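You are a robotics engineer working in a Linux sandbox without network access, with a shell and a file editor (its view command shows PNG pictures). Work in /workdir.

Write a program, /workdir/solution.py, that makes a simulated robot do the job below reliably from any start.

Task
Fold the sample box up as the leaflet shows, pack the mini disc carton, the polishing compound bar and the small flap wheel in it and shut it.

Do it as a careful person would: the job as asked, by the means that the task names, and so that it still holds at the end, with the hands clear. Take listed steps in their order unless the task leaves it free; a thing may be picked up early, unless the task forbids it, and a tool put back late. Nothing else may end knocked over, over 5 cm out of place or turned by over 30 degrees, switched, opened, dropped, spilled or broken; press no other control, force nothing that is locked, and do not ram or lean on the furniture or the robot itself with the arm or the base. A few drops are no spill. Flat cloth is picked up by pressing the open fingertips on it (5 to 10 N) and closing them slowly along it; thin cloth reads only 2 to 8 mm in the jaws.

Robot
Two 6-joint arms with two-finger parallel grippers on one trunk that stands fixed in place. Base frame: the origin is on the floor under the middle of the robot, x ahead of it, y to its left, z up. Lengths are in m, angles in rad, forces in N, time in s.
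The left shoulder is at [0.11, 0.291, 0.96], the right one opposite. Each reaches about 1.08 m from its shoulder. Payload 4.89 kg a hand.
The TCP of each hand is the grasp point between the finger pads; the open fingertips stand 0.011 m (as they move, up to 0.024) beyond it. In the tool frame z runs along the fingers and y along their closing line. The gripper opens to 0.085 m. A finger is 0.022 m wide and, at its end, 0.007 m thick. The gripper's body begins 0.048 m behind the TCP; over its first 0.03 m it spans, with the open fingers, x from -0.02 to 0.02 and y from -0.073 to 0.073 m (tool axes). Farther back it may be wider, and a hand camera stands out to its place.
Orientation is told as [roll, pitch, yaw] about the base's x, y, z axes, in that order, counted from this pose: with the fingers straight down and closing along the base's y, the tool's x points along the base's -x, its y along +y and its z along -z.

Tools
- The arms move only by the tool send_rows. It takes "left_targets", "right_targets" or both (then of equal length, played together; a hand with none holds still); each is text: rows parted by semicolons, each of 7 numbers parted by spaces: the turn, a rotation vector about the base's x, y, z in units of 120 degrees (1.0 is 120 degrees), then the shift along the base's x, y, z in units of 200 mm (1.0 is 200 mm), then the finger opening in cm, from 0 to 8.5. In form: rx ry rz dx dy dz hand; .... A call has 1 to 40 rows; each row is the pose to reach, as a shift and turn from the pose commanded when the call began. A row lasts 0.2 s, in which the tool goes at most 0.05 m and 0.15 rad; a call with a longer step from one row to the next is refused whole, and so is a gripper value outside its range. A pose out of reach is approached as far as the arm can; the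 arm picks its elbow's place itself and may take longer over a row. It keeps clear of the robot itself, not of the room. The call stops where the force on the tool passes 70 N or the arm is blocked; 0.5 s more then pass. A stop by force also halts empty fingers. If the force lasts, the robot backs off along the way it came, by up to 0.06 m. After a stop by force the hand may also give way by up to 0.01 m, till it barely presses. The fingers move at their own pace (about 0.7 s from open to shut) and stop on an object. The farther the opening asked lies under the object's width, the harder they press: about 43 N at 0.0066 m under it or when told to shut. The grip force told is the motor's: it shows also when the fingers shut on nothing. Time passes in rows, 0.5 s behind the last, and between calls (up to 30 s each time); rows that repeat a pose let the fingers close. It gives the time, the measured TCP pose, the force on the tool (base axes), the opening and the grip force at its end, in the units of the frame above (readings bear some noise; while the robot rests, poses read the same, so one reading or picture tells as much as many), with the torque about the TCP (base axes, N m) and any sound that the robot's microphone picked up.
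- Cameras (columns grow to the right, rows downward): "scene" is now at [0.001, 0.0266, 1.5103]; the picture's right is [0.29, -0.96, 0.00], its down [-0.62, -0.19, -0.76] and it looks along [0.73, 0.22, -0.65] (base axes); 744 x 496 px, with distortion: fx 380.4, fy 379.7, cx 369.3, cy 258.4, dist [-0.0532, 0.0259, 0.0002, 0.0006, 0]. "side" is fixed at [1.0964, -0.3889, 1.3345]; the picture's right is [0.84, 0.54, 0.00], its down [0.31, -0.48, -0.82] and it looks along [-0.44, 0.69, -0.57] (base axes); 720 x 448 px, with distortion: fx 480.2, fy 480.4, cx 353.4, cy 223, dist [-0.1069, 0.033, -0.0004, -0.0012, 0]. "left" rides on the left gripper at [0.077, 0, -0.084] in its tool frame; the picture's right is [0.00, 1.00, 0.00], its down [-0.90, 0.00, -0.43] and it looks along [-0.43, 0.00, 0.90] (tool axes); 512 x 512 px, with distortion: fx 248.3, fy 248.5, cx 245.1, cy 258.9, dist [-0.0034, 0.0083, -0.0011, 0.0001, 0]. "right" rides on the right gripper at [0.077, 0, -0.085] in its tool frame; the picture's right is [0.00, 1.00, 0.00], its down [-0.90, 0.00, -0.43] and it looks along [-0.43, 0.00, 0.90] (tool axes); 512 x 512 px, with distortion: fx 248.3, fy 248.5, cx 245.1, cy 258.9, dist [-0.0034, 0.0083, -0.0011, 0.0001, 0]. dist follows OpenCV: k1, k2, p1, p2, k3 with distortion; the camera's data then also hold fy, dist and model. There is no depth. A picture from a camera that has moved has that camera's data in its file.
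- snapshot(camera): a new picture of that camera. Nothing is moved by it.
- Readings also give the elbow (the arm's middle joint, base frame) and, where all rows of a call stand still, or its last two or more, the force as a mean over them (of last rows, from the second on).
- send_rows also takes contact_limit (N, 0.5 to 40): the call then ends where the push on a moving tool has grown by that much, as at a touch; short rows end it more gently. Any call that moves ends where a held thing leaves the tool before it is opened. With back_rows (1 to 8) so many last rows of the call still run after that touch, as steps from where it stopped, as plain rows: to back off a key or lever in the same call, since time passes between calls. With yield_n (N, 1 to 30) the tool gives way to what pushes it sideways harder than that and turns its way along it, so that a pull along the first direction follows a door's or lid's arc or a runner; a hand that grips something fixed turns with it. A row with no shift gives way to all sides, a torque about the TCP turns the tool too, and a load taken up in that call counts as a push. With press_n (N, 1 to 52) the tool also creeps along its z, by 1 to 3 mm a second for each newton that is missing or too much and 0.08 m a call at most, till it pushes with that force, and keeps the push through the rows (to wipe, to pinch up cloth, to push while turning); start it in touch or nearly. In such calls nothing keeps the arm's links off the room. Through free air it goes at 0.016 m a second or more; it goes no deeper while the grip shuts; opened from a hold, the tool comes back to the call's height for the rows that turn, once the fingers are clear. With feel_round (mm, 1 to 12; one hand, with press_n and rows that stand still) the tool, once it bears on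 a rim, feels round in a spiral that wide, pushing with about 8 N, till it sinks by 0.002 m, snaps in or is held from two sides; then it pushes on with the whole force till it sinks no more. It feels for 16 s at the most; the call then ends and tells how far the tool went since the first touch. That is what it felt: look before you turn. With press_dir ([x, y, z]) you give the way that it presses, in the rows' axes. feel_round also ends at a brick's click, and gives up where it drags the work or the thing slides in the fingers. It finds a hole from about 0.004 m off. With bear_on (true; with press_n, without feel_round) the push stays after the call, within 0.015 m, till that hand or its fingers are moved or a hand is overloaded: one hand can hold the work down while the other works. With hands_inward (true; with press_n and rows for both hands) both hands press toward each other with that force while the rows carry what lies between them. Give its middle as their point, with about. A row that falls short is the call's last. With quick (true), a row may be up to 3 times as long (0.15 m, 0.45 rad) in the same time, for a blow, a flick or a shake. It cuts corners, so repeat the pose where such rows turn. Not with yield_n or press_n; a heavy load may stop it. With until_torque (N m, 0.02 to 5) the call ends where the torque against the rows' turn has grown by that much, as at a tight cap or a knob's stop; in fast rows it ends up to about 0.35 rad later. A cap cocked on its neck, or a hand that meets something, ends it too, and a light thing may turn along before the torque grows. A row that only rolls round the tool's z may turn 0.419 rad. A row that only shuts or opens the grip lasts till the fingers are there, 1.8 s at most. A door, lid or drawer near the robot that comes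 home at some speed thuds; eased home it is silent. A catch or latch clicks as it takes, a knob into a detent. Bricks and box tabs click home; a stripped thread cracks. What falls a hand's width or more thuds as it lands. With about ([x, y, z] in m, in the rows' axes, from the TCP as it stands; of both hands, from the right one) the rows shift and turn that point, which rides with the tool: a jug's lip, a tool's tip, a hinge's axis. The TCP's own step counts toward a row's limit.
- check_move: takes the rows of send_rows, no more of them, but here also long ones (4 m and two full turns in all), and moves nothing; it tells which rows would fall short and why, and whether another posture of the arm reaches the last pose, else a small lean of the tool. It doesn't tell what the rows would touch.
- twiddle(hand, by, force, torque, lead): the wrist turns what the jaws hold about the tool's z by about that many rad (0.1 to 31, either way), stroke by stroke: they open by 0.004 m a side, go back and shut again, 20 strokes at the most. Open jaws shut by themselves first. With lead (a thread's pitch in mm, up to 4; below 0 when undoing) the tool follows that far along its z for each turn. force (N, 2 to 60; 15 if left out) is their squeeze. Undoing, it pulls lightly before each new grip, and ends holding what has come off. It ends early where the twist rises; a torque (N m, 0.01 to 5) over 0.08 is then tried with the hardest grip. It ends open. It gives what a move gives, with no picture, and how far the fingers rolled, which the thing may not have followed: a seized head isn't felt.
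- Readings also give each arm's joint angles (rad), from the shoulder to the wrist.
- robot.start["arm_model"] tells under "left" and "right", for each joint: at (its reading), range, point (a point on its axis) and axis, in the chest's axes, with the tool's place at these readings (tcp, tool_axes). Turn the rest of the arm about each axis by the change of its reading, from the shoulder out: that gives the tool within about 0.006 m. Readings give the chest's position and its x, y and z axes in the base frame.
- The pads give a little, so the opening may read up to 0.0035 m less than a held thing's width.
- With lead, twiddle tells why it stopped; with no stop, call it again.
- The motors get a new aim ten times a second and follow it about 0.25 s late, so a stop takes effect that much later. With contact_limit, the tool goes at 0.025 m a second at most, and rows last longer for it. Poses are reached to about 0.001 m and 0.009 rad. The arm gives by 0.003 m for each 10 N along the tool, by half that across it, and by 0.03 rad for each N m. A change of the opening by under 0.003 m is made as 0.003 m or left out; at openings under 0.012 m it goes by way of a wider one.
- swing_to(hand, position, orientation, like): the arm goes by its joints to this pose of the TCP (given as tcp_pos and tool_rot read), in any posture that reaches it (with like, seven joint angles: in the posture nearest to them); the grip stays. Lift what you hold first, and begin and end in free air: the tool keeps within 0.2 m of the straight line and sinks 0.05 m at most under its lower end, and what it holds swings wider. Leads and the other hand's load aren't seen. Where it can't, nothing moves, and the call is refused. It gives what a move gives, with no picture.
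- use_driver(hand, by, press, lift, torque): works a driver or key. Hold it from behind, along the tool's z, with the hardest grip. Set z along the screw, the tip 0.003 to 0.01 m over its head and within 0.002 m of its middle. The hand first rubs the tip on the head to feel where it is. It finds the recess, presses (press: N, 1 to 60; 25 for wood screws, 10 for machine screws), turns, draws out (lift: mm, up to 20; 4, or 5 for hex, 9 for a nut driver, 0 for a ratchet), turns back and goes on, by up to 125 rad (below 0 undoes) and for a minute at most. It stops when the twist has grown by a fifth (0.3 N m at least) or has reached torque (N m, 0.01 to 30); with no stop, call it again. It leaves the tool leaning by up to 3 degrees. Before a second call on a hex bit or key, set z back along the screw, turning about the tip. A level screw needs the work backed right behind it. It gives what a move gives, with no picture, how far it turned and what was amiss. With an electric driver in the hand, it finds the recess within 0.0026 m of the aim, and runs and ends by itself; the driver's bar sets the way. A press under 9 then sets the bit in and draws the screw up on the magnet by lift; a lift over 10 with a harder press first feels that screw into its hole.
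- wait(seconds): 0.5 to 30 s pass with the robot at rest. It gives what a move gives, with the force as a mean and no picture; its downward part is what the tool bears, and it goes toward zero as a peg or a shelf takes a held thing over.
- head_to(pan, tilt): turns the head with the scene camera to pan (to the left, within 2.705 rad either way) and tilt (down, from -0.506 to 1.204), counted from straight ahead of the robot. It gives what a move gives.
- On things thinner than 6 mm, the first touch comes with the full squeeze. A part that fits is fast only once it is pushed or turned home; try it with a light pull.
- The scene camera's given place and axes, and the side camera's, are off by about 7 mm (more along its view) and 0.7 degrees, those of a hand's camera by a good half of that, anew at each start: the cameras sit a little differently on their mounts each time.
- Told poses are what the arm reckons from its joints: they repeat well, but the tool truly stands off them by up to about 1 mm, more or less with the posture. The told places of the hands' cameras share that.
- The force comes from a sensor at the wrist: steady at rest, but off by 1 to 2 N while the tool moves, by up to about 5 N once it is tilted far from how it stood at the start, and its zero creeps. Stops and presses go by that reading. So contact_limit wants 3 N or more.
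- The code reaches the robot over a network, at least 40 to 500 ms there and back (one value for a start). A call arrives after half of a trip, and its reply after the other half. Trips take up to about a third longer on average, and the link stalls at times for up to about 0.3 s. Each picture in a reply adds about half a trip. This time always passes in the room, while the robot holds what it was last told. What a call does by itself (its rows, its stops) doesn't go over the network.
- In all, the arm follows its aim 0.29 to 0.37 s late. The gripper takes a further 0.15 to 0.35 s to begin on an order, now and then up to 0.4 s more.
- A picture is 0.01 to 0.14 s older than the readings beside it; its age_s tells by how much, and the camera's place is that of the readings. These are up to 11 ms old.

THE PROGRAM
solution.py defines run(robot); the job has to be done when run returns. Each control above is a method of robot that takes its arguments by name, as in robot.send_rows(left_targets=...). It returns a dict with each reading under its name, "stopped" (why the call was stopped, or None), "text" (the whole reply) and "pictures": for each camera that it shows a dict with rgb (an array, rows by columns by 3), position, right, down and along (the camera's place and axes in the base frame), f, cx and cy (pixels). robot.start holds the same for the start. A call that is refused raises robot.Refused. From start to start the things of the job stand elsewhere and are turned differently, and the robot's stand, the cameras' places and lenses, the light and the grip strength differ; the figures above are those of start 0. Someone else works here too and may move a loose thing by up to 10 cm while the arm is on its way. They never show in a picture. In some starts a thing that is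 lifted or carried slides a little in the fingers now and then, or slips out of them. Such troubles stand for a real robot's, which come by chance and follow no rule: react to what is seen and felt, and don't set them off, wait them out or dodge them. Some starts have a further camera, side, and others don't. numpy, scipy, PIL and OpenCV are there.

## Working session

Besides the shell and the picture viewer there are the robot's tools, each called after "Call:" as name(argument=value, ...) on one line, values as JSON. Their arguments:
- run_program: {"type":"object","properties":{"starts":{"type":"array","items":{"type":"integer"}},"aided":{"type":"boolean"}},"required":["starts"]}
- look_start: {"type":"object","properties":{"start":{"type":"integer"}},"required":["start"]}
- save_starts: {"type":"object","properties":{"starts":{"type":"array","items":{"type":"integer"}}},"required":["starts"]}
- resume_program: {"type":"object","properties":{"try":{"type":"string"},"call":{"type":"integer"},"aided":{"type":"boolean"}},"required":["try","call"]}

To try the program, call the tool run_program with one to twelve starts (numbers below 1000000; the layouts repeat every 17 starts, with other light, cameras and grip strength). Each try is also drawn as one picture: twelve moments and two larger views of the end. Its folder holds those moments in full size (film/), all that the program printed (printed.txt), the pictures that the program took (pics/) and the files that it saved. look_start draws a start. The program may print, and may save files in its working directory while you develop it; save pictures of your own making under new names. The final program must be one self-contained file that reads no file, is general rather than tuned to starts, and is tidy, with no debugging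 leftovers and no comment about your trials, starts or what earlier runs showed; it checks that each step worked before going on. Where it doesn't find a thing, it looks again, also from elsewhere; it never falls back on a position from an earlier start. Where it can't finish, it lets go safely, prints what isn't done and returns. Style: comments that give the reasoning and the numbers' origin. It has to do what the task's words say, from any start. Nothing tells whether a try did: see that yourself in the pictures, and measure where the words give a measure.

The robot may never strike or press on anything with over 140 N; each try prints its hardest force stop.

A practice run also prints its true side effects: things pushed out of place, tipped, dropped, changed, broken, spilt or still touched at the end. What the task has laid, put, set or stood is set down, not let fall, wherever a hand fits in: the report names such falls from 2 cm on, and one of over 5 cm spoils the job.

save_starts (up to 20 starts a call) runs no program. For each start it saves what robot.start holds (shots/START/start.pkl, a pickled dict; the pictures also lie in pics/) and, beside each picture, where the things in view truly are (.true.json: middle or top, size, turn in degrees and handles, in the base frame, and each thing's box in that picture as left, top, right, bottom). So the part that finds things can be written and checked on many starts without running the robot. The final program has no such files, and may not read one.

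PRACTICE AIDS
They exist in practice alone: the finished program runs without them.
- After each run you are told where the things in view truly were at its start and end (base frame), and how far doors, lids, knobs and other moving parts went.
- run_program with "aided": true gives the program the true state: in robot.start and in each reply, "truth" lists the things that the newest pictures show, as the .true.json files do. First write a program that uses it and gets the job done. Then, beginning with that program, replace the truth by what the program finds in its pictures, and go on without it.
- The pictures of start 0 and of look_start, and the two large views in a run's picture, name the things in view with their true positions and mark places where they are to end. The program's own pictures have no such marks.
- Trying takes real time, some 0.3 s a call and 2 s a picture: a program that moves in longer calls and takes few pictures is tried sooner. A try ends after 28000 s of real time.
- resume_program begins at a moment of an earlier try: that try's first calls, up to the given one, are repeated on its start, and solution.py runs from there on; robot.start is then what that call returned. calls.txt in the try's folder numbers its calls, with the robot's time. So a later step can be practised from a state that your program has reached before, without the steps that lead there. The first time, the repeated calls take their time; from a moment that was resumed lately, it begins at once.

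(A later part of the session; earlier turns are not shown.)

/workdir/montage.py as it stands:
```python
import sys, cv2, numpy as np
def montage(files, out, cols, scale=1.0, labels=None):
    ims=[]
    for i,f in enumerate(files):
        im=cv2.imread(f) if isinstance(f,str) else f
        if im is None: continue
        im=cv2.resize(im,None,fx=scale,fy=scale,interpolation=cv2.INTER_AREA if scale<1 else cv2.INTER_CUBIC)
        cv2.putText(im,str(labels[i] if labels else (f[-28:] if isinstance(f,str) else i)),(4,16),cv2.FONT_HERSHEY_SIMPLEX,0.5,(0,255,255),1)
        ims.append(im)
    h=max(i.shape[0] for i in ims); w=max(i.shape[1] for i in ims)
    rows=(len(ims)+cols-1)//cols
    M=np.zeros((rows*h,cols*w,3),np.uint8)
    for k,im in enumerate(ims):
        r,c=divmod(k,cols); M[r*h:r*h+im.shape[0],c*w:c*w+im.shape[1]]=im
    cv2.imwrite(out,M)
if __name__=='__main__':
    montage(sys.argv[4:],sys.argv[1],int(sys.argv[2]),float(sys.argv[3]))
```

Call:
run_program(starts=[606,466,612,613,614,615,616,617,618,619,620,621])

```text
start 606: the program ran to its end; ended at 825 s after 378 calls; force stops 0; side effects: none; picture: runs/085_start606/film.png
truly, at the start (base frame, m): sample box middle [0.785, -0.042, 0.741], turned 1.0 degrees; mini disc carton middle [0.779, -0.468, 0.75], turned 100.0 degrees; sample box inside top [0.785, -0.04, 0.743], turned 1.0 degrees; polishing compound bar middle [0.858, -0.397, 0.75], turned 72.0 degrees; small flap wheel middle [0.706, -0.32, 0.75], turned 67.0 degrees; sample box left back ear middle [0.666, 0.068, 0.741], turned to 0.0 degrees (shut 90.0, open 0.0); sample box left lid wing middle [0.674, 0.179, 0.741], turned to 0.0 degrees (shut 90.0, open 0.0); sample box left side middle [0.667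, -0.044, 0.741], turned to 0.0 degrees (shut 90.0, open 0.0); sample box back wall middle [0.783, 0.07, 0.741], turned to -0.0 degrees (shut 90.0, open 0.0); sample box lid middle [0.781, 0.177, 0.741], turned to 0.0 degrees (shut 90.0, open 0.0); sample box left front ear middle [0.669, -0.156, 0.741], turned to -0.0 degrees (shut 90.0, open 0.0); sample box lid flap middle [0.78, 0.28, 0.741], turned to 0.0 degrees (shut 90.0, open 0.0); sample box front wall middle [0.786, -0.154, 0.741], turned to -0.0 degrees (shut 90.0, open 0.0)
truly, at the end (base frame, m): sample box middle [0.665, 0.13, 0.741], turned 2.0 degrees; mini disc carton middle [0.7, 0.111, 0.753], turned 92.0 degrees; sample box inside top [0.665, 0.132, 0.743], turned 2.0 degrees; polishing compound bar middle [0.667, 0.177, 0.753], turned 2.0 degrees; small flap wheel middle [0.634, 0.109, 0.753], turned 68.0 degrees; sample box left back ear middle [0.6, 0.211, 0.767], turned to 89.5 degrees (shut 90.0, open 0.0); sample box back wall middle [0.662, 0.218, 0.767], turned to 87.7 degrees (shut 90.0, open 0.0); sample box left lid wing middle [0.58, 0.132, 0.769], turned to 95.7 degrees (shut 90.0, open 0.0); sample box left side middle [0.574, 0.127, 0.767], turned to 89.8 degrees (shut 90.0, open 0.0); sample box right back ear middle [0.726, 0.216, 0.767], turned to 89.5 degrees (shut 90.0, open 0.0); sample box lid middle [0.665, 0.137, 0.789], turned to 94.6 degrees (shut 90.0, open 0.0)
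truly, parts that move: sample box left back ear turns from 90 (shut) to 0 (open) degrees: 0 at the start, -54.2 to 150.4 on the way, 89.5 at the end; sample box left lid wing turns from 90 (shut) to 0 (open) degrees: 0 at the start, -0.3 to 161.8 on the way, 95.7 at the end; sample box left side turns from 90 (shut) to 0 (open) degrees: 0 at the start, -2.5 to 153.4 on the way, 89.8 at the end; sample box back wall turns from 90 (shut) to 0 (open) degrees: -0 at the start, -0.1 to 90.5 on the way, 87.7 at the end; sample box lid turns from 90 (shut) to 0 (open) degrees: 0 at the start, -0.8 to 94.6 on the way, 94.6 at the end; sample box left front ear turns from 90 (shut) to 0 (open) degrees: -0 at the start, -54.2 to 148.2 on the way, 89.6 at the end; sample box lid flap turns from 90 (shut) to 0 (open) degrees: 0 at the start, 0 to 113.1 on the way, 85.1 at the end; sample box front wall turns from 90 (shut) to 0 (open) degrees: -0 at the start, -0.2 to 90.5 on the way, 89.4 at the end
The box is folded, packed and shut.

start 466: the program ran to its end; ended at 948 s after 419 calls; force stops 0; side effects: none; picture: runs/085_start466/film.png
truly, at the start (base frame, m): sample box middle [0.761, 0.32, 0.741], turned 43.0 degrees; mini disc carton middle [0.898, 0.062, 0.75], turned 56.0 degrees; sample box inside top [0.76, 0.321, 0.743], turned 43.0 degrees; polishing compound bar middle [1.03, 0.147, 0.75], turned -46.0 degrees; small flap wheel middle [1.005, -0.03, 0.75], turned 125.0 degrees; sample box left lid wing middle [0.532, 0.41, 0.741], turned to 0.0 degrees (shut 90.0, open 0.0); sample box left back ear middle [0.6, 0.322, 0.741], turned to 0.0 degrees (shut 90.0, open 0.0); sample box lid middle [0.612, 0.481, 0.741], turned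 to 0.0 degrees (shut 90.0, open 0.0); sample box lid flap middle [0.542, 0.556, 0.741], turned to 0.0 degrees (shut 90.0, open 0.0); sample box back wall middle [0.685, 0.402, 0.741], turned to -0.0 degrees (shut 90.0, open 0.0); sample box left side middle [0.676, 0.24, 0.741], turned to 0.0 degrees (shut 90.0, open 0.0); sample box right lid wing middle [0.688, 0.556, 0.741], turned to 0.0 degrees (shut 90.0, open 0.0); sample box right back ear middle [0.771, 0.482, 0.741], turned to 0.0 degrees (shut 90.0, open 0.0); sample box left front ear middle [0.752, 0.158, 0.741], turned to -0.0 degrees (shut 90.0, open 0.0)
truly, at the end (base frame, m): sample box middle [0.61, 0.337, 0.741], turned 46.0 degrees; mini disc carton middle [0.648, 0.348, 0.753], turned 46.0 degrees; sample box inside top [0.609, 0.338, 0.743], turned 46.0 degrees; polishing compound bar middle [0.575, 0.371, 0.753], turned 46.0 degrees; small flap wheel middle [0.6, 0.304, 0.753], turned -173.0 degrees
truly, parts that move: sample box left lid wing turns from 90 (shut) to 0 (open) degrees: 0 at the start, 0 to 161 on the way, 95.7 at the end; sample box left back ear turns from 90 (shut) to 0 (open) degrees: 0 at the start, -56.7 to 151.2 on the way, 89.5 at the end; sample box lid turns from 90 (shut) to 0 (open) degrees: 0 at the start, -0.8 to 94.6 on the way, 94.6 at the end; sample box lid flap turns from 90 (shut) to 0 (open) degrees: 0 at the start, 0 to 111.1 on the way, 85.1 at the end; sample box back wall turns from 90 (shut) to 0 (open) degrees: -0 at the start, -0.2 to 90.5 on the way, 87.7 at the end; sample box left side turns from 90 (shut) to 0 (open) degrees: 0 at the start, -1.4 to 154.2 on the way, 90.2 at the end; sample box right lid wing turns from 90 (shut) to 0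 (open) degrees: 0 at the start, 0 to 167.7 on the way, 99.5 at the end; sample box right back ear turns from 90 (shut) to 0 (open) degrees: 0 at the start, -45.9 to 148.4 on the way, 89.5 at the end
The box is folded, packed and shut.

start 612: the program ran to its end; ended at 850 s after 400 calls; force stops 0; side effects: none; picture: runs/085_start612/film.png
truly, at the start (base frame, m): sample box middle [0.756, 0.353, 0.741], turned 46.0 degrees; mini disc carton middle [1.027, 0.248, 0.75], turned 160.0 degrees; sample box inside top [0.755, 0.354, 0.743], turned 46.0 degrees; polishing compound bar middle [0.945, 0.038, 0.75], turned -157.0 degrees; small flap wheel middle [0.872, 0.114, 0.75], turned -63.0 degrees; sample box left lid wing middle [0.522, 0.432, 0.741], turned to 0.0 degrees (shut 90.0, open 0.0); sample box left back ear middle [0.594, 0.347, 0.741], turned to 0.0 degrees (shut 90.0, open 0.0); sample box lid middle [0.599, 0.506, 0.741], turned to 0.0 degrees (shut 90.0, open 0.0); sample box lid flap middle [0.525, 0.577, 0.741], turned to 0.0 degrees (shut 90.0, open 0.0); sample box back wall middle [0.675, 0.431, 0.741], turned to -0.0 degrees (shut 90.0, open 0.0); sample box left front ear middle [0.755, 0.191, 0.741], turned to -0.0 degrees (shut 90.0, open 0.0); sample box left side middle [0.674, 0.269, 0.741], turned to 0.0 degrees (shut 90.0, open 0.0); sample box right lid wing middle [0.671, 0.585, 0.741], turned to 0.0 degrees (shut 90.0, open 0.0); sample box right back ear middle [0.757, 0.515, 0.741], turned to 0.0 degrees (shut 90.0, open 0.0)
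truly, at the end (base frame, m): sample box middle [0.608, 0.337, 0.741], turned 46.0 degrees; mini disc carton middle [0.645, 0.349, 0.753], turned -134.0 degrees; sample box inside top [0.607, 0.338, 0.743], turned 46.0 degrees; polishing compound bar middle [0.574, 0.371, 0.753], turned -133.0 degrees; small flap wheel middle [0.6, 0.3, 0.753], turned -51.0 degrees
truly, parts that move: sample box left lid wing turns from 90 (shut) to 0 (open) degrees: 0 at the start, 0 to 160.9 on the way, 95.6 at the end; sample box left back ear turns from 90 (shut) to 0 (open) degrees: 0 at the start, -56.8 to 150.1 on the way, 89.5 at the end; sample box lid turns from 90 (shut) to 0 (open) degrees: 0 at the start, -0.8 to 94.6 on the way, 94.6 at the end; sample box lid flap turns from 90 (shut) to 0 (open) degrees: 0 at the start, 0 to 109.3 on the way, 85.2 at the end; sample box back wall turns from 90 (shut) to 0 (open) degrees: -0 at the start, -0.1 to 90.5 on the way, 87.7 at the end; sample box left front ear turns from 90 (shut) to 0 (open) degrees: -0 at the start, -56.9 to 147.8 on the way, 89.6 at the end; sample box left side turns from 90 (shut) to 0 (open) degrees: 0 at the start, -1 to 154.2 on the way, 89.9 at the end; sample box right lid wing turns from 90 (shut) to 0 (open) degrees: 0 at the start, 0 to 166.5 on the way, 99.1 at the end
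The box is folded, packed and shut.

start 613: the program ran to its end; ended at 801 s after 378 calls; force stops 0; side effects: none; picture: runs/085_start613/film.png
truly, at the start (base frame, m): sample box middle [0.759, -0.199, 0.741], turned -1.0 degrees; mini disc carton middle [0.666, -0.516, 0.75], turned 62.0 degrees; sample box inside top [0.759, -0.198, 0.743], turned -1.0 degrees; polishing compound bar middle [0.861, -0.507, 0.75], turned -60.0 degrees; small flap wheel middle [0.922, -0.404, 0.75], turned -7.0 degrees; sample box left back ear middle [0.644, -0.086, 0.741], turned to 0.0 degrees (shut 90.0, open 0.0); sample box left lid wing middle [0.656, 0.025, 0.741], turned to 0.0 degrees (shut 90.0, open 0.0); sample box left side middle [0.642, -0.197, 0.741], turned to 0.0 degrees (shut 90.0, open 0.0); sample box back wall middle [0.761, -0.087, 0.741], turned to -0.0 degrees (shut 90.0, open 0.0); sample box lid middle [0.763, 0.02, 0.741], turned to 0.0 degrees (shut 90.0, open 0.0); sample box left front ear middle [0.64, -0.31, 0.741], turned to -0.0 degrees (shut 90.0, open 0.0); sample box lid flap middle [0.765, 0.122, 0.741], turned to 0.0 degrees (shut 90.0, open 0.0); sample box inner wall middle [0.756, -0.369, 0.741], turned to -0.0 degrees (shut 90.0, open 0.0); sample box wall top middle [0.757, -0.341, 0.741], turned to -0.0 degrees (shut 90.0, open 0.0)
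truly, at the end (base frame, m): sample box middle [0.668, 0.073, 0.741], turned 2.0 degrees; mini disc carton middle [0.701, 0.054, 0.753], turned 92.0 degrees; sample box inside top [0.667, 0.075, 0.743], turned 2.0 degrees; polishing compound bar middle [0.665, 0.12, 0.753], turned 1.0 degrees; small flap wheel middle [0.638, 0.052, 0.753], turned 10.0 degrees; sample box left back ear middle [0.602, 0.155, 0.767], turned to 89.5 degrees (shut 90.0, open 0.0); sample box back wall middle [0.665, 0.161, 0.767], turned to 87.7 degrees (shut 90.0, open 0.0)
truly, parts that move: sample box left back ear turns from 90 (shut) to 0 (open) degrees: 0 at the start, -57 to 152.2 on the way, 89.5 at the end; sample box left lid wing turns from 90 (shut) to 0 (open) degrees: 0 at the start, 0 to 163 on the way, 96.9 at the end; sample box left side turns from 90 (shut) to 0 (open) degrees: 0 at the start, -0.5 to 154.3 on the way, 89.9 at the end; sample box back wall turns from 90 (shut) to 0 (open) degrees: -0 at the start, -0.1 to 90.5 on the way, 87.7 at the end; sample box lid turns from 90 (shut) to 0 (open) degrees: 0 at the start, -0.8 to 94.4 on the way, 94.4 at the end; sample box left front ear turns from 90 (shut) to 0 (open) degrees: -0 at the start, -57.1 to 148.5 on the way, 89.6 at the end; sample box lid flap turns from 90 (shut) to 0 (open) degrees: 0 at the start, 0 to 114 on the way, 85.4 at the end; sample box inner wall turns from 90 (shut) to 0 (open) degrees: -0 at the start, -0 to 107 on the way, 89.3 at the end
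The box is folded, packed and shut.

start 614: the program ran to its end; ended at 920 s after 394 calls; force stops 0; side effects: none; picture: runs/085_start614/film.png
truly, at the start (base frame, m): sample box middle [0.799, -0.124, 0.741], turned -3.0 degrees; mini disc carton middle [0.687, -0.404, 0.75], turned 67.0 degrees; sample box inside top [0.799, -0.122, 0.743], turned -3.0 degrees; polishing compound bar middle [0.938, -0.541, 0.75], turned -49.0 degrees; small flap wheel middle [0.899, -0.42, 0.75], turned 55.0 degrees; sample box left back ear middle [0.688, -0.006, 0.741], turned to 0.0 degrees (shut 90.0, open 0.0); sample box left lid wing middle [0.704, 0.104, 0.741], turned to 0.0 degrees (shut 90.0, open 0.0); sample box left side middle [0.682, -0.118, 0.741], turned to 0.0 degrees (shut 90.0, open 0.0); sample box left front ear middle [0.677, -0.23, 0.741], turned to -0.0 degrees (shut 90.0, open 0.0); sample box inner wall middle [0.79, -0.293, 0.741], turned to -0.0 degrees (shut 90.0, open 0.0); sample box back wall middle [0.805, -0.012, 0.741], turned to -0.0 degrees (shut 90.0, open 0.0); sample box lid middle [0.81, 0.095, 0.741], turned to 0.0 degrees (shut 90.0, open 0.0); sample box wall top middle [0.792, -0.265, 0.741], turned to -0.0 degrees (shut 90.0, open 0.0); sample box front wall middle [0.793, -0.236, 0.741], turned to -0.0 degrees (shut 90.0, open 0.0); sample box lid flap middle [0.815, 0.198, 0.741], turned to 0.0 degrees (shut 90.0, open 0.0)
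truly, at the end (base frame, m): sample box middle [0.669, 0.122, 0.741], turned 1.0 degrees; sample box inside top [0.668, 0.124, 0.743], turned 1.0 degrees; polishing compound bar middle [0.668, 0.17, 0.753], turned 1.0 degrees; small flap wheel middle [0.637, 0.102, 0.753], turned 71.0 degrees; sample box left back ear middle [0.604, 0.204, 0.767], turned to 89.5 degrees (shut 90.0, open 0.0); sample box back wall middle [0.667, 0.21, 0.767], turned to 87.7 degrees (shut 90.0, open 0.0); sample box left lid wing middle [0.584, 0.125, 0.77], turned to 96.1 degrees (shut 90.0, open 0.0); sample box left side middle [0.577, 0.12, 0.767], turned to 89.8 degrees (shut 90.0, open 0.0); sample box right back ear middle [0.73, 0.207, 0.767], turned to 89.5 degrees (shut 90.0, open 0.0); sample box lid middle [0.668, 0.129, 0.79], turned to 94.4 degrees (shut 90.0, open 0.0)
truly, parts that move: sample box left back ear turns from 90 (shut) to 0 (open) degrees: 0 at the start, -52.1 to 150.9 on the way, 89.5 at the end; sample box left lid wing turns from 90 (shut) to 0 (open) degrees: 0 at the start, 0 to 161.6 on the way, 96.1 at the end; sample box left side turns from 90 (shut) to 0 (open) degrees: 0 at the start, -2 to 152.8 on the way, 89.8 at the end; sample box left front ear turns from 90 (shut) to 0 (open) degrees: -0 at the start, -52.1 to 146.3 on the way, 89.6 at the end; sample box inner wall turns from 90 (shut) to 0 (open) degrees: -0 at the start, -0 to 106.3 on the way, 89.4 at the end; sample box back wall turns from 90 (shut) to 0 (open) degrees: -0 at the start, -0.1 to 90.5 on the way, 87.7 at the end; sample box lid turns from 90 (shut) to 0 (open) degrees: 0 at the start, -1 to 94.4 on the way, 94.4 at the end; sample box wall top turns from 90 (shut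) to 0 (open) degrees: -0 at the start, -0 to 97.8 on the way, 89.8 at the end
The box is folded, packed and shut.

start 615: the program ran to its end; ended at 876 s after 365 calls; force stops 0; side effects: none; picture: runs/085_start615/film.png
truly, at the start (base frame, m): sample box middle [0.792, -0.108, 0.741], turned -21.0 degrees; mini disc carton middle [0.675, -0.362, 0.75], turned -101.0 degrees; sample box inside top [0.792, -0.106, 0.743], turned -21.0 degrees; polishing compound bar middle [0.765, -0.448, 0.75], turned -146.0 degrees; small flap wheel middle [0.861, -0.543, 0.75], turned 119.0 degrees; sample box left back ear middle [0.723, 0.039, 0.741], turned to 0.0 degrees (shut 90.0, open 0.0); sample box left side middle [0.682, -0.065, 0.741], turned to 0.0 degrees (shut 90.0, open 0.0); sample box left lid wing middle [0.773, 0.139, 0.741], turned to 0.0 degrees (shut 90.0, open 0.0); sample box back wall middle [0.832, -0.003, 0.741], turned to -0.0 degrees (shut 90.0, open 0.0); sample box lid middle [0.871, 0.097, 0.741], turned to 0.0 degrees (shut 90.0, open 0.0); sample box left front ear middle [0.642, -0.17, 0.741], turned to -0.0 degrees (shut 90.0, open 0.0); sample box lid flap middle [0.909, 0.192, 0.741], turned to 0.0 degrees (shut 90.0, open 0.0); sample box front wall middle [0.751, -0.212, 0.741], turned to -0.0 degrees (shut 90.0, open 0.0); sample box inner wall middle [0.73, -0.266, 0.741], turned to -0.0 degrees (shut 90.0, open 0.0); sample box right back ear middle [0.941, -0.046, 0.741], turned to 0.0 degrees (shut 90.0, open 0.0); sample box wall top middle [0.74, -0.239, 0.741], turned to -0.0 degrees (shut 90.0, open 0.0)
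truly, at the end (base frame, m): sample box middle [0.68, 0.126, 0.741], turned -1.0 degrees; mini disc carton middle [0.712, 0.106, 0.753], turned -91.0 degrees; sample box inside top [0.68, 0.128, 0.743], turned -1.0 degrees; polishing compound bar middle [0.682, 0.172, 0.753], turned 179.0 degrees; small flap wheel middle [0.647, 0.109, 0.753], turned 134.0 degrees; sample box left back ear middle [0.619, 0.211, 0.767], turned to 89.5 degrees (shut 90.0, open 0.0); sample box back wall middle [0.682, 0.214, 0.767], turned to 87.6 degrees (shut 90.0, open 0.0); sample box left lid wing middle [0.595, 0.132, 0.771], turned to 96.7 degrees (shut 90.0, open 0.0); sample box left side middle [0.588, 0.128, 0.767], turned to 89.8 degrees (shut 90.0, open 0.0); sample box right back ear middle [0.745, 0.208, 0.767], turned to 89.5 degrees (shut 90.0, open 0.0); sample box lid middle [0.68, 0.133, 0.791], turned to 93.7 degrees (shut 90.0, open 0.0)
truly, parts that move: sample box left back ear turns from 90 (shut) to 0 (open) degrees: 0 at the start, -53.1 to 152.3 on the way, 89.5 at the end; sample box left side turns from 90 (shut) to 0 (open) degrees: 0 at the start, -2 to 153.1 on the way, 89.8 at the end; sample box left lid wing turns from 90 (shut) to 0 (open) degrees: 0 at the start, 0 to 162.5 on the way, 96.7 at the end; sample box back wall turns from 90 (shut) to 0 (open) degrees: -0 at the start, -0.2 to 90.5 on the way, 87.6 at the end; sample box lid turns from 90 (shut) to 0 (open) degrees: 0 at the start, -0.8 to 93.7 on the way, 93.7 at the end; sample box left front ear turns from 90 (shut) to 0 (open) degrees: -0 at the start, -53.2 to 148.5 on the way, 89.6 at the end; sample box lid flap turns from 90 (shut) to 0 (open) degrees: 0 at the start, 0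 to 116.4 on the way, 86.1 at the end; sample box front wall turns from 90 (shut) to 0 (open) degrees: -0 at the start, -0.1 to 90.5 on the way, 89.4 at the end
The box is folded, packed and shut.

start 616: the program ran to its end; ended at 805 s after 384 calls; force stops 0; side effects: none; picture: runs/085_start616/film.png
truly, at the start (base frame, m): sample box middle [0.817, -0.115, 0.741], turned 14.0 degrees; mini disc carton middle [0.731, -0.478, 0.75], turned -128.0 degrees; sample box inside top [0.817, -0.113, 0.743], turned 14.0 degrees; polishing compound bar middle [0.805, -0.389, 0.75], turned -166.0 degrees; small flap wheel middle [1.003, -0.396, 0.75], turned -159.0 degrees; sample box left lid wing middle [0.661, 0.076, 0.741], turned to 0.0 degrees (shut 90.0, open 0.0); sample box left back ear middle [0.677, -0.034, 0.741], turned to 0.0 degrees (shut 90.0, open 0.0); sample box lid middle [0.765, 0.098, 0.741], turned to 0.0 degrees (shut 90.0, open 0.0); sample box lid flap middle [0.741, 0.197, 0.741], turned to 0.0 degrees (shut 90.0, open 0.0); sample box back wall middle [0.791, -0.006, 0.741], turned to -0.0 degrees (shut 90.0, open 0.0); sample box left side middle [0.703, -0.143, 0.741], turned to 0.0 degrees (shut 90.0, open 0.0); sample box left front ear middle [0.73, -0.252, 0.741], turned to -0.0 degrees (shut 90.0, open 0.0); sample box right lid wing middle [0.868, 0.126, 0.741], turned to 0.0 degrees (shut 90.0, open 0.0)
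truly, at the end (base frame, m): sample box middle [0.666, 0.124, 0.741], turned 2.0 degrees; mini disc carton middle [0.7, 0.106, 0.753], turned -87.0 degrees; sample box inside top [0.666, 0.126, 0.743], turned 2.0 degrees; polishing compound bar middle [0.665, 0.172, 0.753], turned -178.0 degrees; small flap wheel middle [0.636, 0.103, 0.753], turned -156.0 degrees; sample box left back ear middle [0.601, 0.205, 0.767], turned to 89.5 degrees (shut 90.0, open 0.0); sample box back wall middle [0.663, 0.211, 0.767], turned to 87.7 degrees (shut 90.0, open 0.0); sample box left lid wing middle [0.582, 0.125, 0.769], turned to 97.4 degrees (shut 90.0, open 0.0); sample box right back ear middle [0.726, 0.21, 0.767], turned to 89.5 degrees (shut 90.0, open 0.0); sample box left side middle [0.575, 0.12, 0.767], turned to 90.7 degrees (shut 90.0, open 0.0); sample box lid middle [0.666, 0.131, 0.789], turned to 94.6 degrees (shut 90.0, open 0.0)
truly, parts that move: sample box left lid wing turns from 90 (shut) to 0 (open) degrees: 0 at the start, 0 to 164.2 on the way, 97.4 at the end; sample box left back ear turns from 90 (shut) to 0 (open) degrees: 0 at the start, -60.9 to 150.7 on the way, 89.5 at the end; sample box lid turns from 90 (shut) to 0 (open) degrees: 0 at the start, -0.8 to 94.6 on the way, 94.6 at the end; sample box lid flap turns from 90 (shut) to 0 (open) degrees: 0 at the start, 0 to 114.6 on the way, 85.1 at the end; sample box back wall turns from 90 (shut) to 0 (open) degrees: -0 at the start, -0.2 to 90.5 on the way, 87.7 at the end; sample box left side turns from 90 (shut) to 0 (open) degrees: 0 at the start, -0.4 to 155.4 on the way, 90.7 at the end; sample box left front ear turns from 90 (shut) to 0 (open) degrees: -0 at the start, -60.9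 to 147.5 on the way, 89.6 at the end; sample box right lid wing turns from 90 (shut) to 0 (open) degrees: 0 at the start, 0 to 163.7 on the way, 97.1 at the end
The box is folded, packed and shut.

start 617: the program ran to its end; ended at 801 s after 382 calls; force stops 0; side effects: none; picture: runs/085_start617/film.png
truly, at the start (base frame, m): sample box middle [0.817, -0.074, 0.741], turned 2.0 degrees; mini disc carton middle [0.985, -0.351, 0.75], turned -86.0 degrees; sample box inside top [0.817, -0.072, 0.743], turned 2.0 degrees; polishing compound bar middle [0.725, -0.438, 0.75], turned 174.0 degrees; small flap wheel middle [0.859, -0.43, 0.75], turned -11.0 degrees; sample box left lid wing middle [0.704, 0.146, 0.741], turned to 0.0 degrees (shut 90.0, open 0.0); sample box left back ear middle [0.697, 0.034, 0.741], turned to 0.0 degrees (shut 90.0, open 0.0); sample box left side middle [0.7, -0.077, 0.741], turned to 0.0 degrees (shut 90.0, open 0.0); sample box lid middle [0.811, 0.145, 0.741], turned to 0.0 degrees (shut 90.0, open 0.0); sample box left front ear middle [0.703, -0.19, 0.741], turned to -0.0 degrees (shut 90.0, open 0.0); sample box back wall middle [0.814, 0.038, 0.741], turned to -0.0 degrees (shut 90.0, open 0.0); sample box lid flap middle [0.808, 0.248, 0.741], turned to 0.0 degrees (shut 90.0, open 0.0); sample box inner wall middle [0.822, -0.244, 0.741], turned to -0.0 degrees (shut 90.0, open 0.0)
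truly, at the end (base frame, m): sample box middle [0.734, 0.137, 0.741], turned 2.0 degrees; mini disc carton middle [0.767, 0.119, 0.753], turned -87.0 degrees; sample box inside top [0.733, 0.139, 0.743], turned 2.0 degrees; polishing compound bar middle [0.731, 0.185, 0.753], turned -178.0 degrees; small flap wheel middle [0.702, 0.119, 0.753], turned 8.0 degrees; sample box left back ear middle [0.668, 0.218, 0.767], turned to 89.5 degrees (shut 90.0, open 0.0); sample box back wall middle [0.731, 0.225, 0.767], turned to 87.7 degrees (shut 90.0, open 0.0); sample box left lid wing middle [0.649, 0.139, 0.77], turned to 97.5 degrees (shut 90.0, open 0.0); sample box left side middle [0.642, 0.134, 0.767], turned to 90.2 degrees (shut 90.0, open 0.0)
truly, parts that move: sample box left lid wing turns from 90 (shut) to 0 (open) degrees: 0 at the start, 0 to 164 on the way, 97.5 at the end; sample box left back ear turns from 90 (shut) to 0 (open) degrees: 0 at the start, -53.9 to 149.9 on the way, 89.5 at the end; sample box left side turns from 90 (shut) to 0 (open) degrees: 0 at the start, -0.2 to 153.3 on the way, 90.2 at the end; sample box lid turns from 90 (shut) to 0 (open) degrees: 0 at the start, -0.8 to 94.3 on the way, 94.3 at the end; sample box left front ear turns from 90 (shut) to 0 (open) degrees: -0 at the start, -53.9 to 146.8 on the way, 89.6 at the end; sample box back wall turns from 90 (shut) to 0 (open) degrees: -0 at the start, -0.1 to 90.5 on the way, 87.7 at the end; sample box lid flap turns from 90 (shut) to 0 (open) degrees: 0 at the start, 0 to 116.3 on the way, 85.4 at the end; sample box inner wall turns from 90 (shut) to 0 (open) degrees: -0 at the start, -0 to 107.4 on the way, 89.2 at the end
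The box is folded, packed and shut.

start 618: the program ran to its end; ended at 793 s after 365 calls; force stops 0; side effects: none; picture: runs/085_start618/film.png
truly, at the start (base frame, m): sample box middle [0.77, -0.118, 0.741], turned -32.0 degrees; mini disc carton middle [0.689, -0.394, 0.75], turned 140.0 degrees; sample box inside top [0.771, -0.117, 0.743], turned -32.0 degrees; polishing compound bar middle [0.809, -0.462, 0.75], turned 177.0 degrees; small flap wheel middle [0.982, -0.4, 0.75], turned 98.0 degrees; sample box left side middle [0.67, -0.057, 0.741], turned to 0.0 degrees (shut 90.0, open 0.0); sample box left back ear middle [0.729, 0.038, 0.741], turned to 0.0 degrees (shut 90.0, open 0.0); sample box left front ear middle [0.611, -0.153, 0.741], turned to -0.0 degrees (shut 90.0, open 0.0); sample box left lid wing middle [0.796, 0.127, 0.741], turned to 0.0 degrees (shut 90.0, open 0.0); sample box inner wall middle [0.681, -0.263, 0.741], turned to -0.0 degrees (shut 90.0, open 0.0); sample box wall top middle [0.696, -0.239, 0.741], turned to -0.0 degrees (shut 90.0, open 0.0); sample box back wall middle [0.829, -0.023, 0.741], turned to -0.0 degrees (shut 90.0, open 0.0); sample box front wall middle [0.711, -0.214, 0.741], turned to -0.0 degrees (shut 90.0, open 0.0); sample box right front ear middle [0.81, -0.276, 0.741], turned to -0.0 degrees (shut 90.0, open 0.0); sample box lid middle [0.885, 0.068, 0.741], turned to 0.0 degrees (shut 90.0, open 0.0)
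truly, at the end (base frame, m): sample box middle [0.733, 0.127, 0.741], turned -2.0 degrees; mini disc carton middle [0.765, 0.107, 0.753], turned 178.0 degrees; sample box inside top [0.733, 0.129, 0.743], turned -2.0 degrees; polishing compound bar middle [0.736, 0.175, 0.753], turned 179.0 degrees; small flap wheel middle [0.7, 0.109, 0.753], turned 97.0 degrees; sample box left back ear middle [0.672, 0.213, 0.767], turned to 89.5 degrees (shut 90.0, open 0.0); sample box back wall middle [0.735, 0.215, 0.767], turned to 87.7 degrees (shut 90.0, open 0.0); sample box left lid wing middle [0.648, 0.134, 0.77], turned to 95.9 degrees (shut 90.0, open 0.0); sample box left side middle [0.641, 0.13, 0.767], turned to 89.8 degrees (shut 90.0, open 0.0)
truly, parts that move: sample box left side turns from 90 (shut) to 0 (open) degrees: 0 at the start, -0.3 to 153.2 on the way, 89.8 at the end; sample box left back ear turns from 90 (shut) to 0 (open) degrees: 0 at the start, -53.3 to 150.3 on the way, 89.5 at the end; sample box left front ear turns from 90 (shut) to 0 (open) degrees: -0 at the start, -53.3 to 148 on the way, 89.6 at the end; sample box left lid wing turns from 90 (shut) to 0 (open) degrees: 0 at the start, 0 to 161.3 on the way, 95.9 at the end; sample box inner wall turns from 90 (shut) to 0 (open) degrees: -0 at the start, -0 to 107.6 on the way, 89.5 at the end; sample box wall top turns from 90 (shut) to 0 (open) degrees: -0 at the start, -0 to 97.6 on the way, 89.7 at the end; sample box back wall turns from 90 (shut) to 0 (open) degrees: -0 at the start, -0.2 to 90.5 on the way, 87.7 at the end; sample box front wall turns from 90 (shut) to 0 (open) degrees: -0 at the start, -0.2 to 90.5 on the way, 89.4 at the end
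The box is folded, packed and shut.

start 619: the program ran to its end; ended at 927 s after 398 calls; force stops 0; side effects: none; picture: runs/085_start619/film.png
truly, at the start (base frame, m): sample box middle [0.761, 0.32, 0.741], turned 43.0 degrees; mini disc carton middle [0.898, 0.062, 0.75], turned 56.0 degrees; sample box inside top [0.76, 0.321, 0.743], turned 43.0 degrees; polishing compound bar middle [1.03, 0.147, 0.75], turned -46.0 degrees; small flap wheel middle [1.005, -0.03, 0.75], turned 125.0 degrees; sample box left lid wing middle [0.532, 0.41, 0.741], turned to 0.0 degrees (shut 90.0, open 0.0); sample box left back ear middle [0.6, 0.322, 0.741], turned to 0.0 degrees (shut 90.0, open 0.0); sample box lid middle [0.612, 0.481, 0.741], turned to 0.0 degrees (shut 90.0, open 0.0); sample box lid flap middle [0.542, 0.556, 0.741], turned to 0.0 degrees (shut 90.0, open 0.0); sample box back wall middle [0.685, 0.402, 0.741], turned to -0.0 degrees (shut 90.0, open 0.0); sample box left side middle [0.676, 0.24, 0.741], turned to 0.0 degrees (shut 90.0, open 0.0); sample box right lid wing middle [0.688, 0.556, 0.741], turned to 0.0 degrees (shut 90.0, open 0.0); sample box right back ear middle [0.771, 0.482, 0.741], turned to 0.0 degrees (shut 90.0, open 0.0)
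truly, at the end (base frame, m): sample box middle [0.607, 0.331, 0.741], turned 45.0 degrees; mini disc carton middle [0.646, 0.342, 0.753], turned 45.0 degrees; sample box inside top [0.606, 0.332, 0.743], turned 45.0 degrees; polishing compound bar middle [0.577, 0.367, 0.753], turned 45.0 degrees; small flap wheel middle [0.599, 0.296, 0.753], turned -175.0 degrees
truly, parts that move: sample box left lid wing turns from 90 (shut) to 0 (open) degrees: 0 at the start, -0.3 to 161.3 on the way, 95.9 at the end; sample box left back ear turns from 90 (shut) to 0 (open) degrees: 0 at the start, -57 to 150.4 on the way, 89.5 at the end; sample box lid turns from 90 (shut) to 0 (open) degrees: 0 at the start, -0.8 to 94.6 on the way, 94.6 at the end; sample box lid flap turns from 90 (shut) to 0 (open) degrees: 0 at the start, 0 to 112.5 on the way, 85.2 at the end; sample box back wall turns from 90 (shut) to 0 (open) degrees: -0 at the start, -0.1 to 90.5 on the way, 87.7 at the end; sample box left side turns from 90 (shut) to 0 (open) degrees: 0 at the start, -1.2 to 154.2 on the way, 90.3 at the end; sample box right lid wing turns from 90 (shut) to 0 (open) degrees: 0 at the start, 0 to 166.9 on the way, 99.4 at the end; sample box right back ear turns from 90 (shut) to 0 (open) degrees: 0 at the start, -37.9 to 149.2 on the way, 89.5 at the end
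The box is folded, packed and shut.

start 620: the program ran to its end; ended at 781 s after 366 calls; force stops 0; side effects: none; picture: runs/085_start620/film.png
truly, at the start (base frame, m): sample box middle [0.786, -0.099, 0.741], turned 8.0 degrees; mini disc carton middle [0.713, -0.395, 0.75], turned 125.0 degrees; sample box inside top [0.786, -0.097, 0.743], turned 8.0 degrees; polishing compound bar middle [0.821, -0.387, 0.75], turned 156.0 degrees; small flap wheel middle [0.727, -0.491, 0.75], turned -90.0 degrees; sample box left back ear middle [0.656, -0.003, 0.741], turned to 0.0 degrees (shut 90.0, open 0.0); sample box left lid wing middle [0.651, 0.108, 0.741], turned to 0.0 degrees (shut 90.0, open 0.0); sample box left side middle [0.67, -0.114, 0.741], turned to 0.0 degrees (shut 90.0, open 0.0); sample box back wall middle [0.772, 0.013, 0.741], turned to -0.0 degrees (shut 90.0, open 0.0); sample box lid middle [0.758, 0.119, 0.741], turned to 0.0 degrees (shut 90.0, open 0.0); sample box left front ear middle [0.685, -0.225, 0.741], turned to -0.0 degrees (shut 90.0, open 0.0); sample box lid flap middle [0.744, 0.22, 0.741], turned to 0.0 degrees (shut 90.0, open 0.0); sample box right back ear middle [0.888, 0.027, 0.741], turned to 0.0 degrees (shut 90.0, open 0.0); sample box right lid wing middle [0.863, 0.136, 0.741], turned to 0.0 degrees (shut 90.0, open 0.0); sample box front wall middle [0.801, -0.21, 0.741], turned to -0.0 degrees (shut 90.0, open 0.0); sample box right side middle [0.903, -0.083, 0.741], turned to 0.0 degrees (shut 90.0, open 0.0)
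truly, at the end (base frame, m): sample box middle [0.676, 0.124, 0.741], turned 2.0 degrees; mini disc carton middle [0.711, 0.108, 0.753], turned 92.0 degrees; sample box inside top [0.676, 0.126, 0.743], turned 2.0 degrees; polishing compound bar middle [0.674, 0.173, 0.753], turned -178.0 degrees; small flap wheel middle [0.643, 0.107, 0.753], turned -73.0 degrees; sample box left back ear middle [0.61, 0.205, 0.767], turned to 89.5 degrees (shut 90.0, open 0.0); sample box back wall middle [0.673, 0.212, 0.767], turned to 87.7 degrees (shut 90.0, open 0.0); sample box left lid wing middle [0.592, 0.126, 0.77], turned to 99.1 degrees (shut 90.0, open 0.0); sample box left side middle [0.585, 0.121, 0.767], turned to 89.8 degrees (shut 90.0, open 0.0); sample box right back ear middle [0.736, 0.21, 0.767], turned to 89.5 degrees (shut 90.0, open 0.0); sample box lid middle [0.676, 0.131, 0.79], turned to 94.4 degrees (shut 90.0, open 0.0)
truly, parts that move: sample box left back ear turns from 90 (shut) to 0 (open) degrees: 0 at the start, -56.8 to 152.7 on the way, 89.5 at the end; sample box left lid wing turns from 90 (shut) to 0 (open) degrees: 0 at the start, 0 to 166.5 on the way, 99.1 at the end; sample box left side turns from 90 (shut) to 0 (open) degrees: 0 at the start, 0 to 154.2 on the way, 89.8 at the end; sample box back wall turns from 90 (shut) to 0 (open) degrees: -0 at the start, -0.1 to 90.5 on the way, 87.7 at the end; sample box lid turns from 90 (shut) to 0 (open) degrees: 0 at the start, -0.8 to 94.4 on the way, 94.4 at the end; sample box left front ear turns from 90 (shut) to 0 (open) degrees: -0 at the start, -56.8 to 149.6 on the way, 89.6 at the end; sample box lid flap turns from 90 (shut) to 0 (open) degrees: 0 at the start, 0 to 117.2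 on the way, 85.4 at the end; sample box right back ear turns from 90 (shut) to 0 (open) degrees: 0 at the start, -51 to 146.8 on the way, 89.5 at the end
The box is folded, packed and shut.

start 621: the program ran to its end; ended at 1022 s after 391 calls; force stops 0; side effects: none; picture: runs/085_start621/film.png
truly, at the start (base frame, m): sample box middle [0.844, -0.119, 0.741], turned 22.0 degrees; mini disc carton middle [0.66, -0.266, 0.75], turned -167.0 degrees; sample box inside top [0.844, -0.117, 0.743], turned 22.0 degrees; polishing compound bar middle [0.864, -0.418, 0.75], turned 94.0 degrees; small flap wheel middle [0.953, -0.348, 0.75], turned -108.0 degrees; sample box left lid wing middle [0.661, 0.047, 0.741], turned to 0.0 degrees (shut 90.0, open 0.0); sample box left front ear middle [0.779, -0.267, 0.741], turned to -0.0 degrees (shut 90.0, open 0.0); sample box left back ear middle [0.694, -0.06, 0.741], turned to 0.0 degrees (shut 90.0, open 0.0); sample box lid flap middle [0.722, 0.179, 0.741], turned to 0.0 degrees (shut 90.0, open 0.0); sample box lid middle [0.761, 0.084, 0.741], turned to 0.0 degrees (shut 90.0, open 0.0); sample box left side middle [0.736, -0.163, 0.741], turned to 0.0 degrees (shut 90.0, open 0.0); sample box back wall middle [0.802, -0.015, 0.741], turned to -0.0 degrees (shut 90.0, open 0.0); sample box inner wall middle [0.908, -0.276, 0.741], turned to -0.0 degrees (shut 90.0, open 0.0); sample box wall top middle [0.898, -0.249, 0.741], turned to -0.0 degrees (shut 90.0, open 0.0); sample box front wall middle [0.887, -0.223, 0.741], turned to -0.0 degrees (shut 90.0, open 0.0); sample box right lid wing middle [0.859, 0.128, 0.741], turned to 0.0 degrees (shut 90.0, open 0.0)
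truly, at the end (base frame, m): sample box middle [0.664, 0.123, 0.741], turned 2.0 degrees; mini disc carton middle [0.698, 0.108, 0.753], turned -178.0 degrees; sample box inside top [0.664, 0.125, 0.743], turned 2.0 degrees; polishing compound bar middle [0.663, 0.172, 0.753], turned -177.0 degrees; small flap wheel middle [0.632, 0.105, 0.753], turned -106.0 degrees; sample box left back ear middle [0.598, 0.204, 0.766], turned to 89.6 degrees (shut 90.0, open 0.0); sample box back wall middle [0.66, 0.211, 0.767], turned to 87.7 degrees (shut 90.0, open 0.0); sample box left lid wing middle [0.579, 0.124, 0.77], turned to 97.1 degrees (shut 90.0, open 0.0); sample box right back ear middle [0.724, 0.209, 0.767], turned to 89.5 degrees (shut 90.0, open 0.0); sample box left side middle [0.573, 0.12, 0.767], turned to 91.2 degrees (shut 90.0, open 0.0); sample box lid middle [0.664, 0.13, 0.79], turned to 94.0 degrees (shut 90.0, open 0.0)
truly, parts that move: sample box left lid wing turns from 90 (shut) to 0 (open) degrees: 0 at the start, -0.4 to 163 on the way, 97.1 at the end; sample box left front ear turns from 90 (shut) to 0 (open) degrees: -0 at the start, -58.5 to 148.2 on the way, 89.6 at the end; sample box left back ear turns from 90 (shut) to 0 (open) degrees: 0 at the start, -58.4 to 152.4 on the way, 89.6 at the end; sample box lid flap turns from 90 (shut) to 0 (open) degrees: 0 at the start, 0 to 118 on the way, 85.7 at the end; sample box lid turns from 90 (shut) to 0 (open) degrees: 0 at the start, -0.9 to 94 on the way, 94 at the end; sample box left side turns from 90 (shut) to 0 (open) degrees: 0 at the start, -2.5 to 154.7 on the way, 91.2 at the end; sample box back wall turns from 90 (shut) to 0 (open) degrees: -0 at the start, -0.2 to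 90.5 on the way, 87.7 at the end; sample box inner wall turns from 90 (shut) to 0 (open) degrees: -0 at the start, -0 to 107.6 on the way, 89.4 at the end
The box is folded, packed and shut.
```

```bash
cd /workdir && python3 - <<'E'
import glob
from montage import montage
A=[];B=[];L=[]
for s in [606,466]+list(range(612,622)):
    p=sorted(glob.glob('runs/085_start%d/pics/*.png'%s))
    A.append(p[-1]); B.append(p[-3]); L.append(s)
montage(A,'v/end085.png',4,0.6,L); montage(B,'v/pack085.png',4,0.6,L)
E
for s in 606 466 612 613 614 615 616 617 618 619 620 621; do echo "$s waits $(grep -c wait runs/085_start$s/calls.txt) pics $(ls runs/085_start$s/pics/*.png | wc -l): $(ls runs/085_start$s/pics/*.png | tail -22 | sed 's/.*\///; s/.png//' | tr '\n' ' ' | sed 's/_right/R/g; s/_left/L/g')"; done
```

```text
606 waits 12 pics 68: 276L 287L 291R 296L 309L 311L 324L 329R 332R 334R 343R 350R 353R 355R 364R 371R 374R 376R 384R 392R 395R 427R 
466 waits 12 pics 76: 339L 344R 347R 349R 358R 365R 371L 375L 377L 385L 388R 391L 394L 402L 409L 416R 419L 421L 429L 437L 440R 471R 
612 waits 12 pics 72: 305R 311L 324L 326L 339L 344R 347L 349L 358L 365L 368L 370L 379L 389L 392R 394R 398R 400R 409R 416R 419R 451R 
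613 waits 12 pics 68: 277L 288L 292R 297L 310L 312L 325L 330R 333R 335R 344R 351R 354R 356R 365R 372R 375R 377R 385R 393R 396R 428R 
614 waits 12 pics 72: 304R 310L 323L 325L 338L 343R 346R 348R 357R 364R 367R 369R 373R 375R 384R 391R 394R 396R 405R 412R 415R 447R 
615 waits 12 pics 66: 273R 278L 291L 294L 306L 312R 315R 317R 321R 323R 332R 339R 342R 344R 353R 360R 363R 365R 374R 381R 384R 416R 
616 waits 12 pics 68: 277L 289L 292R 298L 311L 313L 326L 331R 334R 336R 345R 352R 355R 357R 366R 373R 376R 378R 386R 394R 397R 432R 
617 waits 12 pics 68: 290L 292L 305L 310R 313R 315R 325R 328R 331R 333R 342R 349R 352R 354R 362R 370R 373R 375R 383R 394R 397R 432R 
618 waits 12 pics 66: 272R 278L 291L 293L 306L 311R 314R 316R 325R 332R 335R 337R 346R 353R 356R 358R 362R 364R 373R 380R 383R 415R 
619 waits 12 pics 70: 296R 302L 315L 317L 330L 335R 338R 340R 349R 356R 362L 366L 368L 376L 386L 393R 396L 398L 407L 414L 417R 451R 
620 waits 12 pics 64: 258R 271R 276R 283L 296L 298L 311L 316R 319R 321R 330R 337R 340R 342R 351R 358R 361R 363R 372R 379R 382R 414R 
621 waits 12 pics 70: 293L 305L 308R 314L 327L 329L 342L 347R 350R 352R 361R 368R 371R 373R 381R 389R 392R 394R 402R 410R 413R 445R 
```

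View /workdir/v/pack085.png

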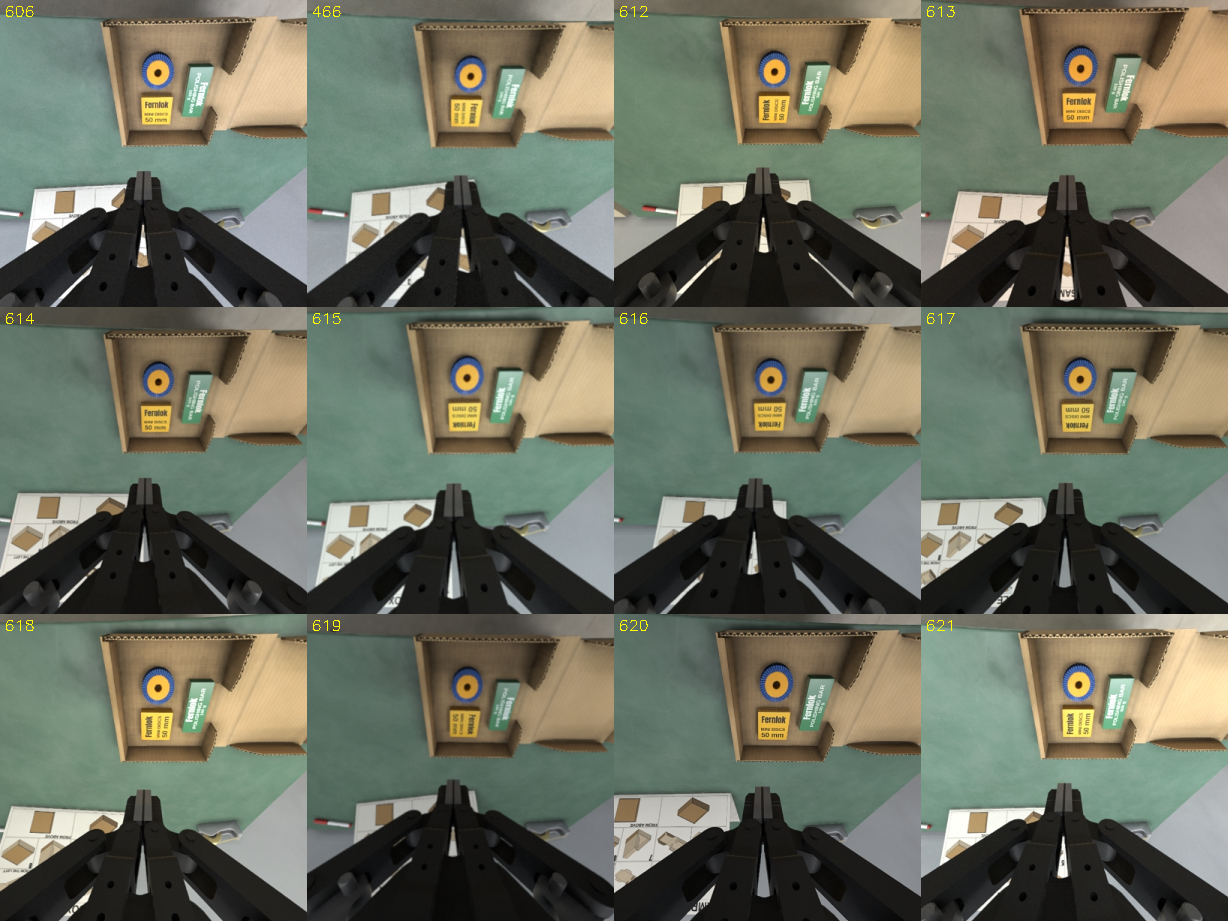

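View /workdir/v/end085.png

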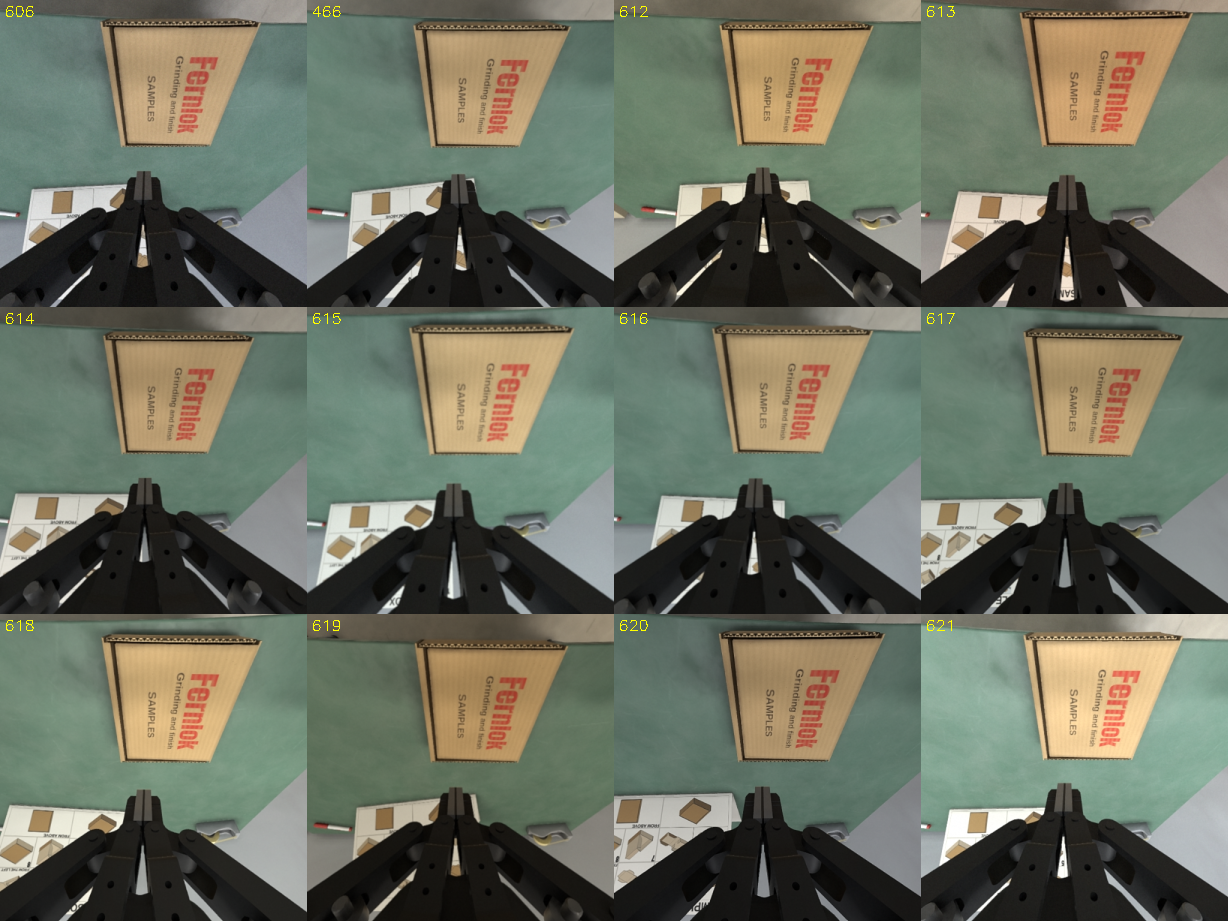

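```bash
cd /workdir && python3 - <<'E'
from montage import montage
sel=[(466,['377_left','385_left','388_right']),(617,['315_right','325_right','331_right']),
(612,['392_right','394_right','398_right']),(614,['367_right','369_right','373_right']),
(615,['315_right','317_right','321_right']),(618,['356_right','358_right','362_right'])]
F=[];L=[]
for s,v in sel:
    for n in v: F.append('runs/085_start%d/pics/%s.png'%(s,n)); L.append('%d %s'%(s,n))
montage(F,'v/odd085.png',6,0.45,L)
E
cmp solution.py keep/final_085.py && cmp solution.py runs/085_start621/solution.py && echo same; grep -n -i "start [0-9]\|trial\|run [0-9]\|debug\|truth\|open(" solution.py; grep -n "^import\|^from" solution.py
```

```text
same
387:    trial, panel, scores = box.copy(), PANELS[name], []
393:        trial.angle[name] = angle
394:        edges = visible_edges(view, trial, {name: free})
414:        trial = box.copy()
415:        trial.yaw = yaw
417:        for name, (rot, shift) in trial.frames().items():
419:            corners = trial.world(np.c_[outline, np.zeros(len(outline))] @ rot.T + shift)
428:            trial.centre[:2] += vec(*spot) * cell - half
429:            best, best_score = trial, score
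10:import itertools
11:from collections import namedtuple
13:import cv2
14:import numpy as np
15:from scipy.spatial.transform import Rotation
```

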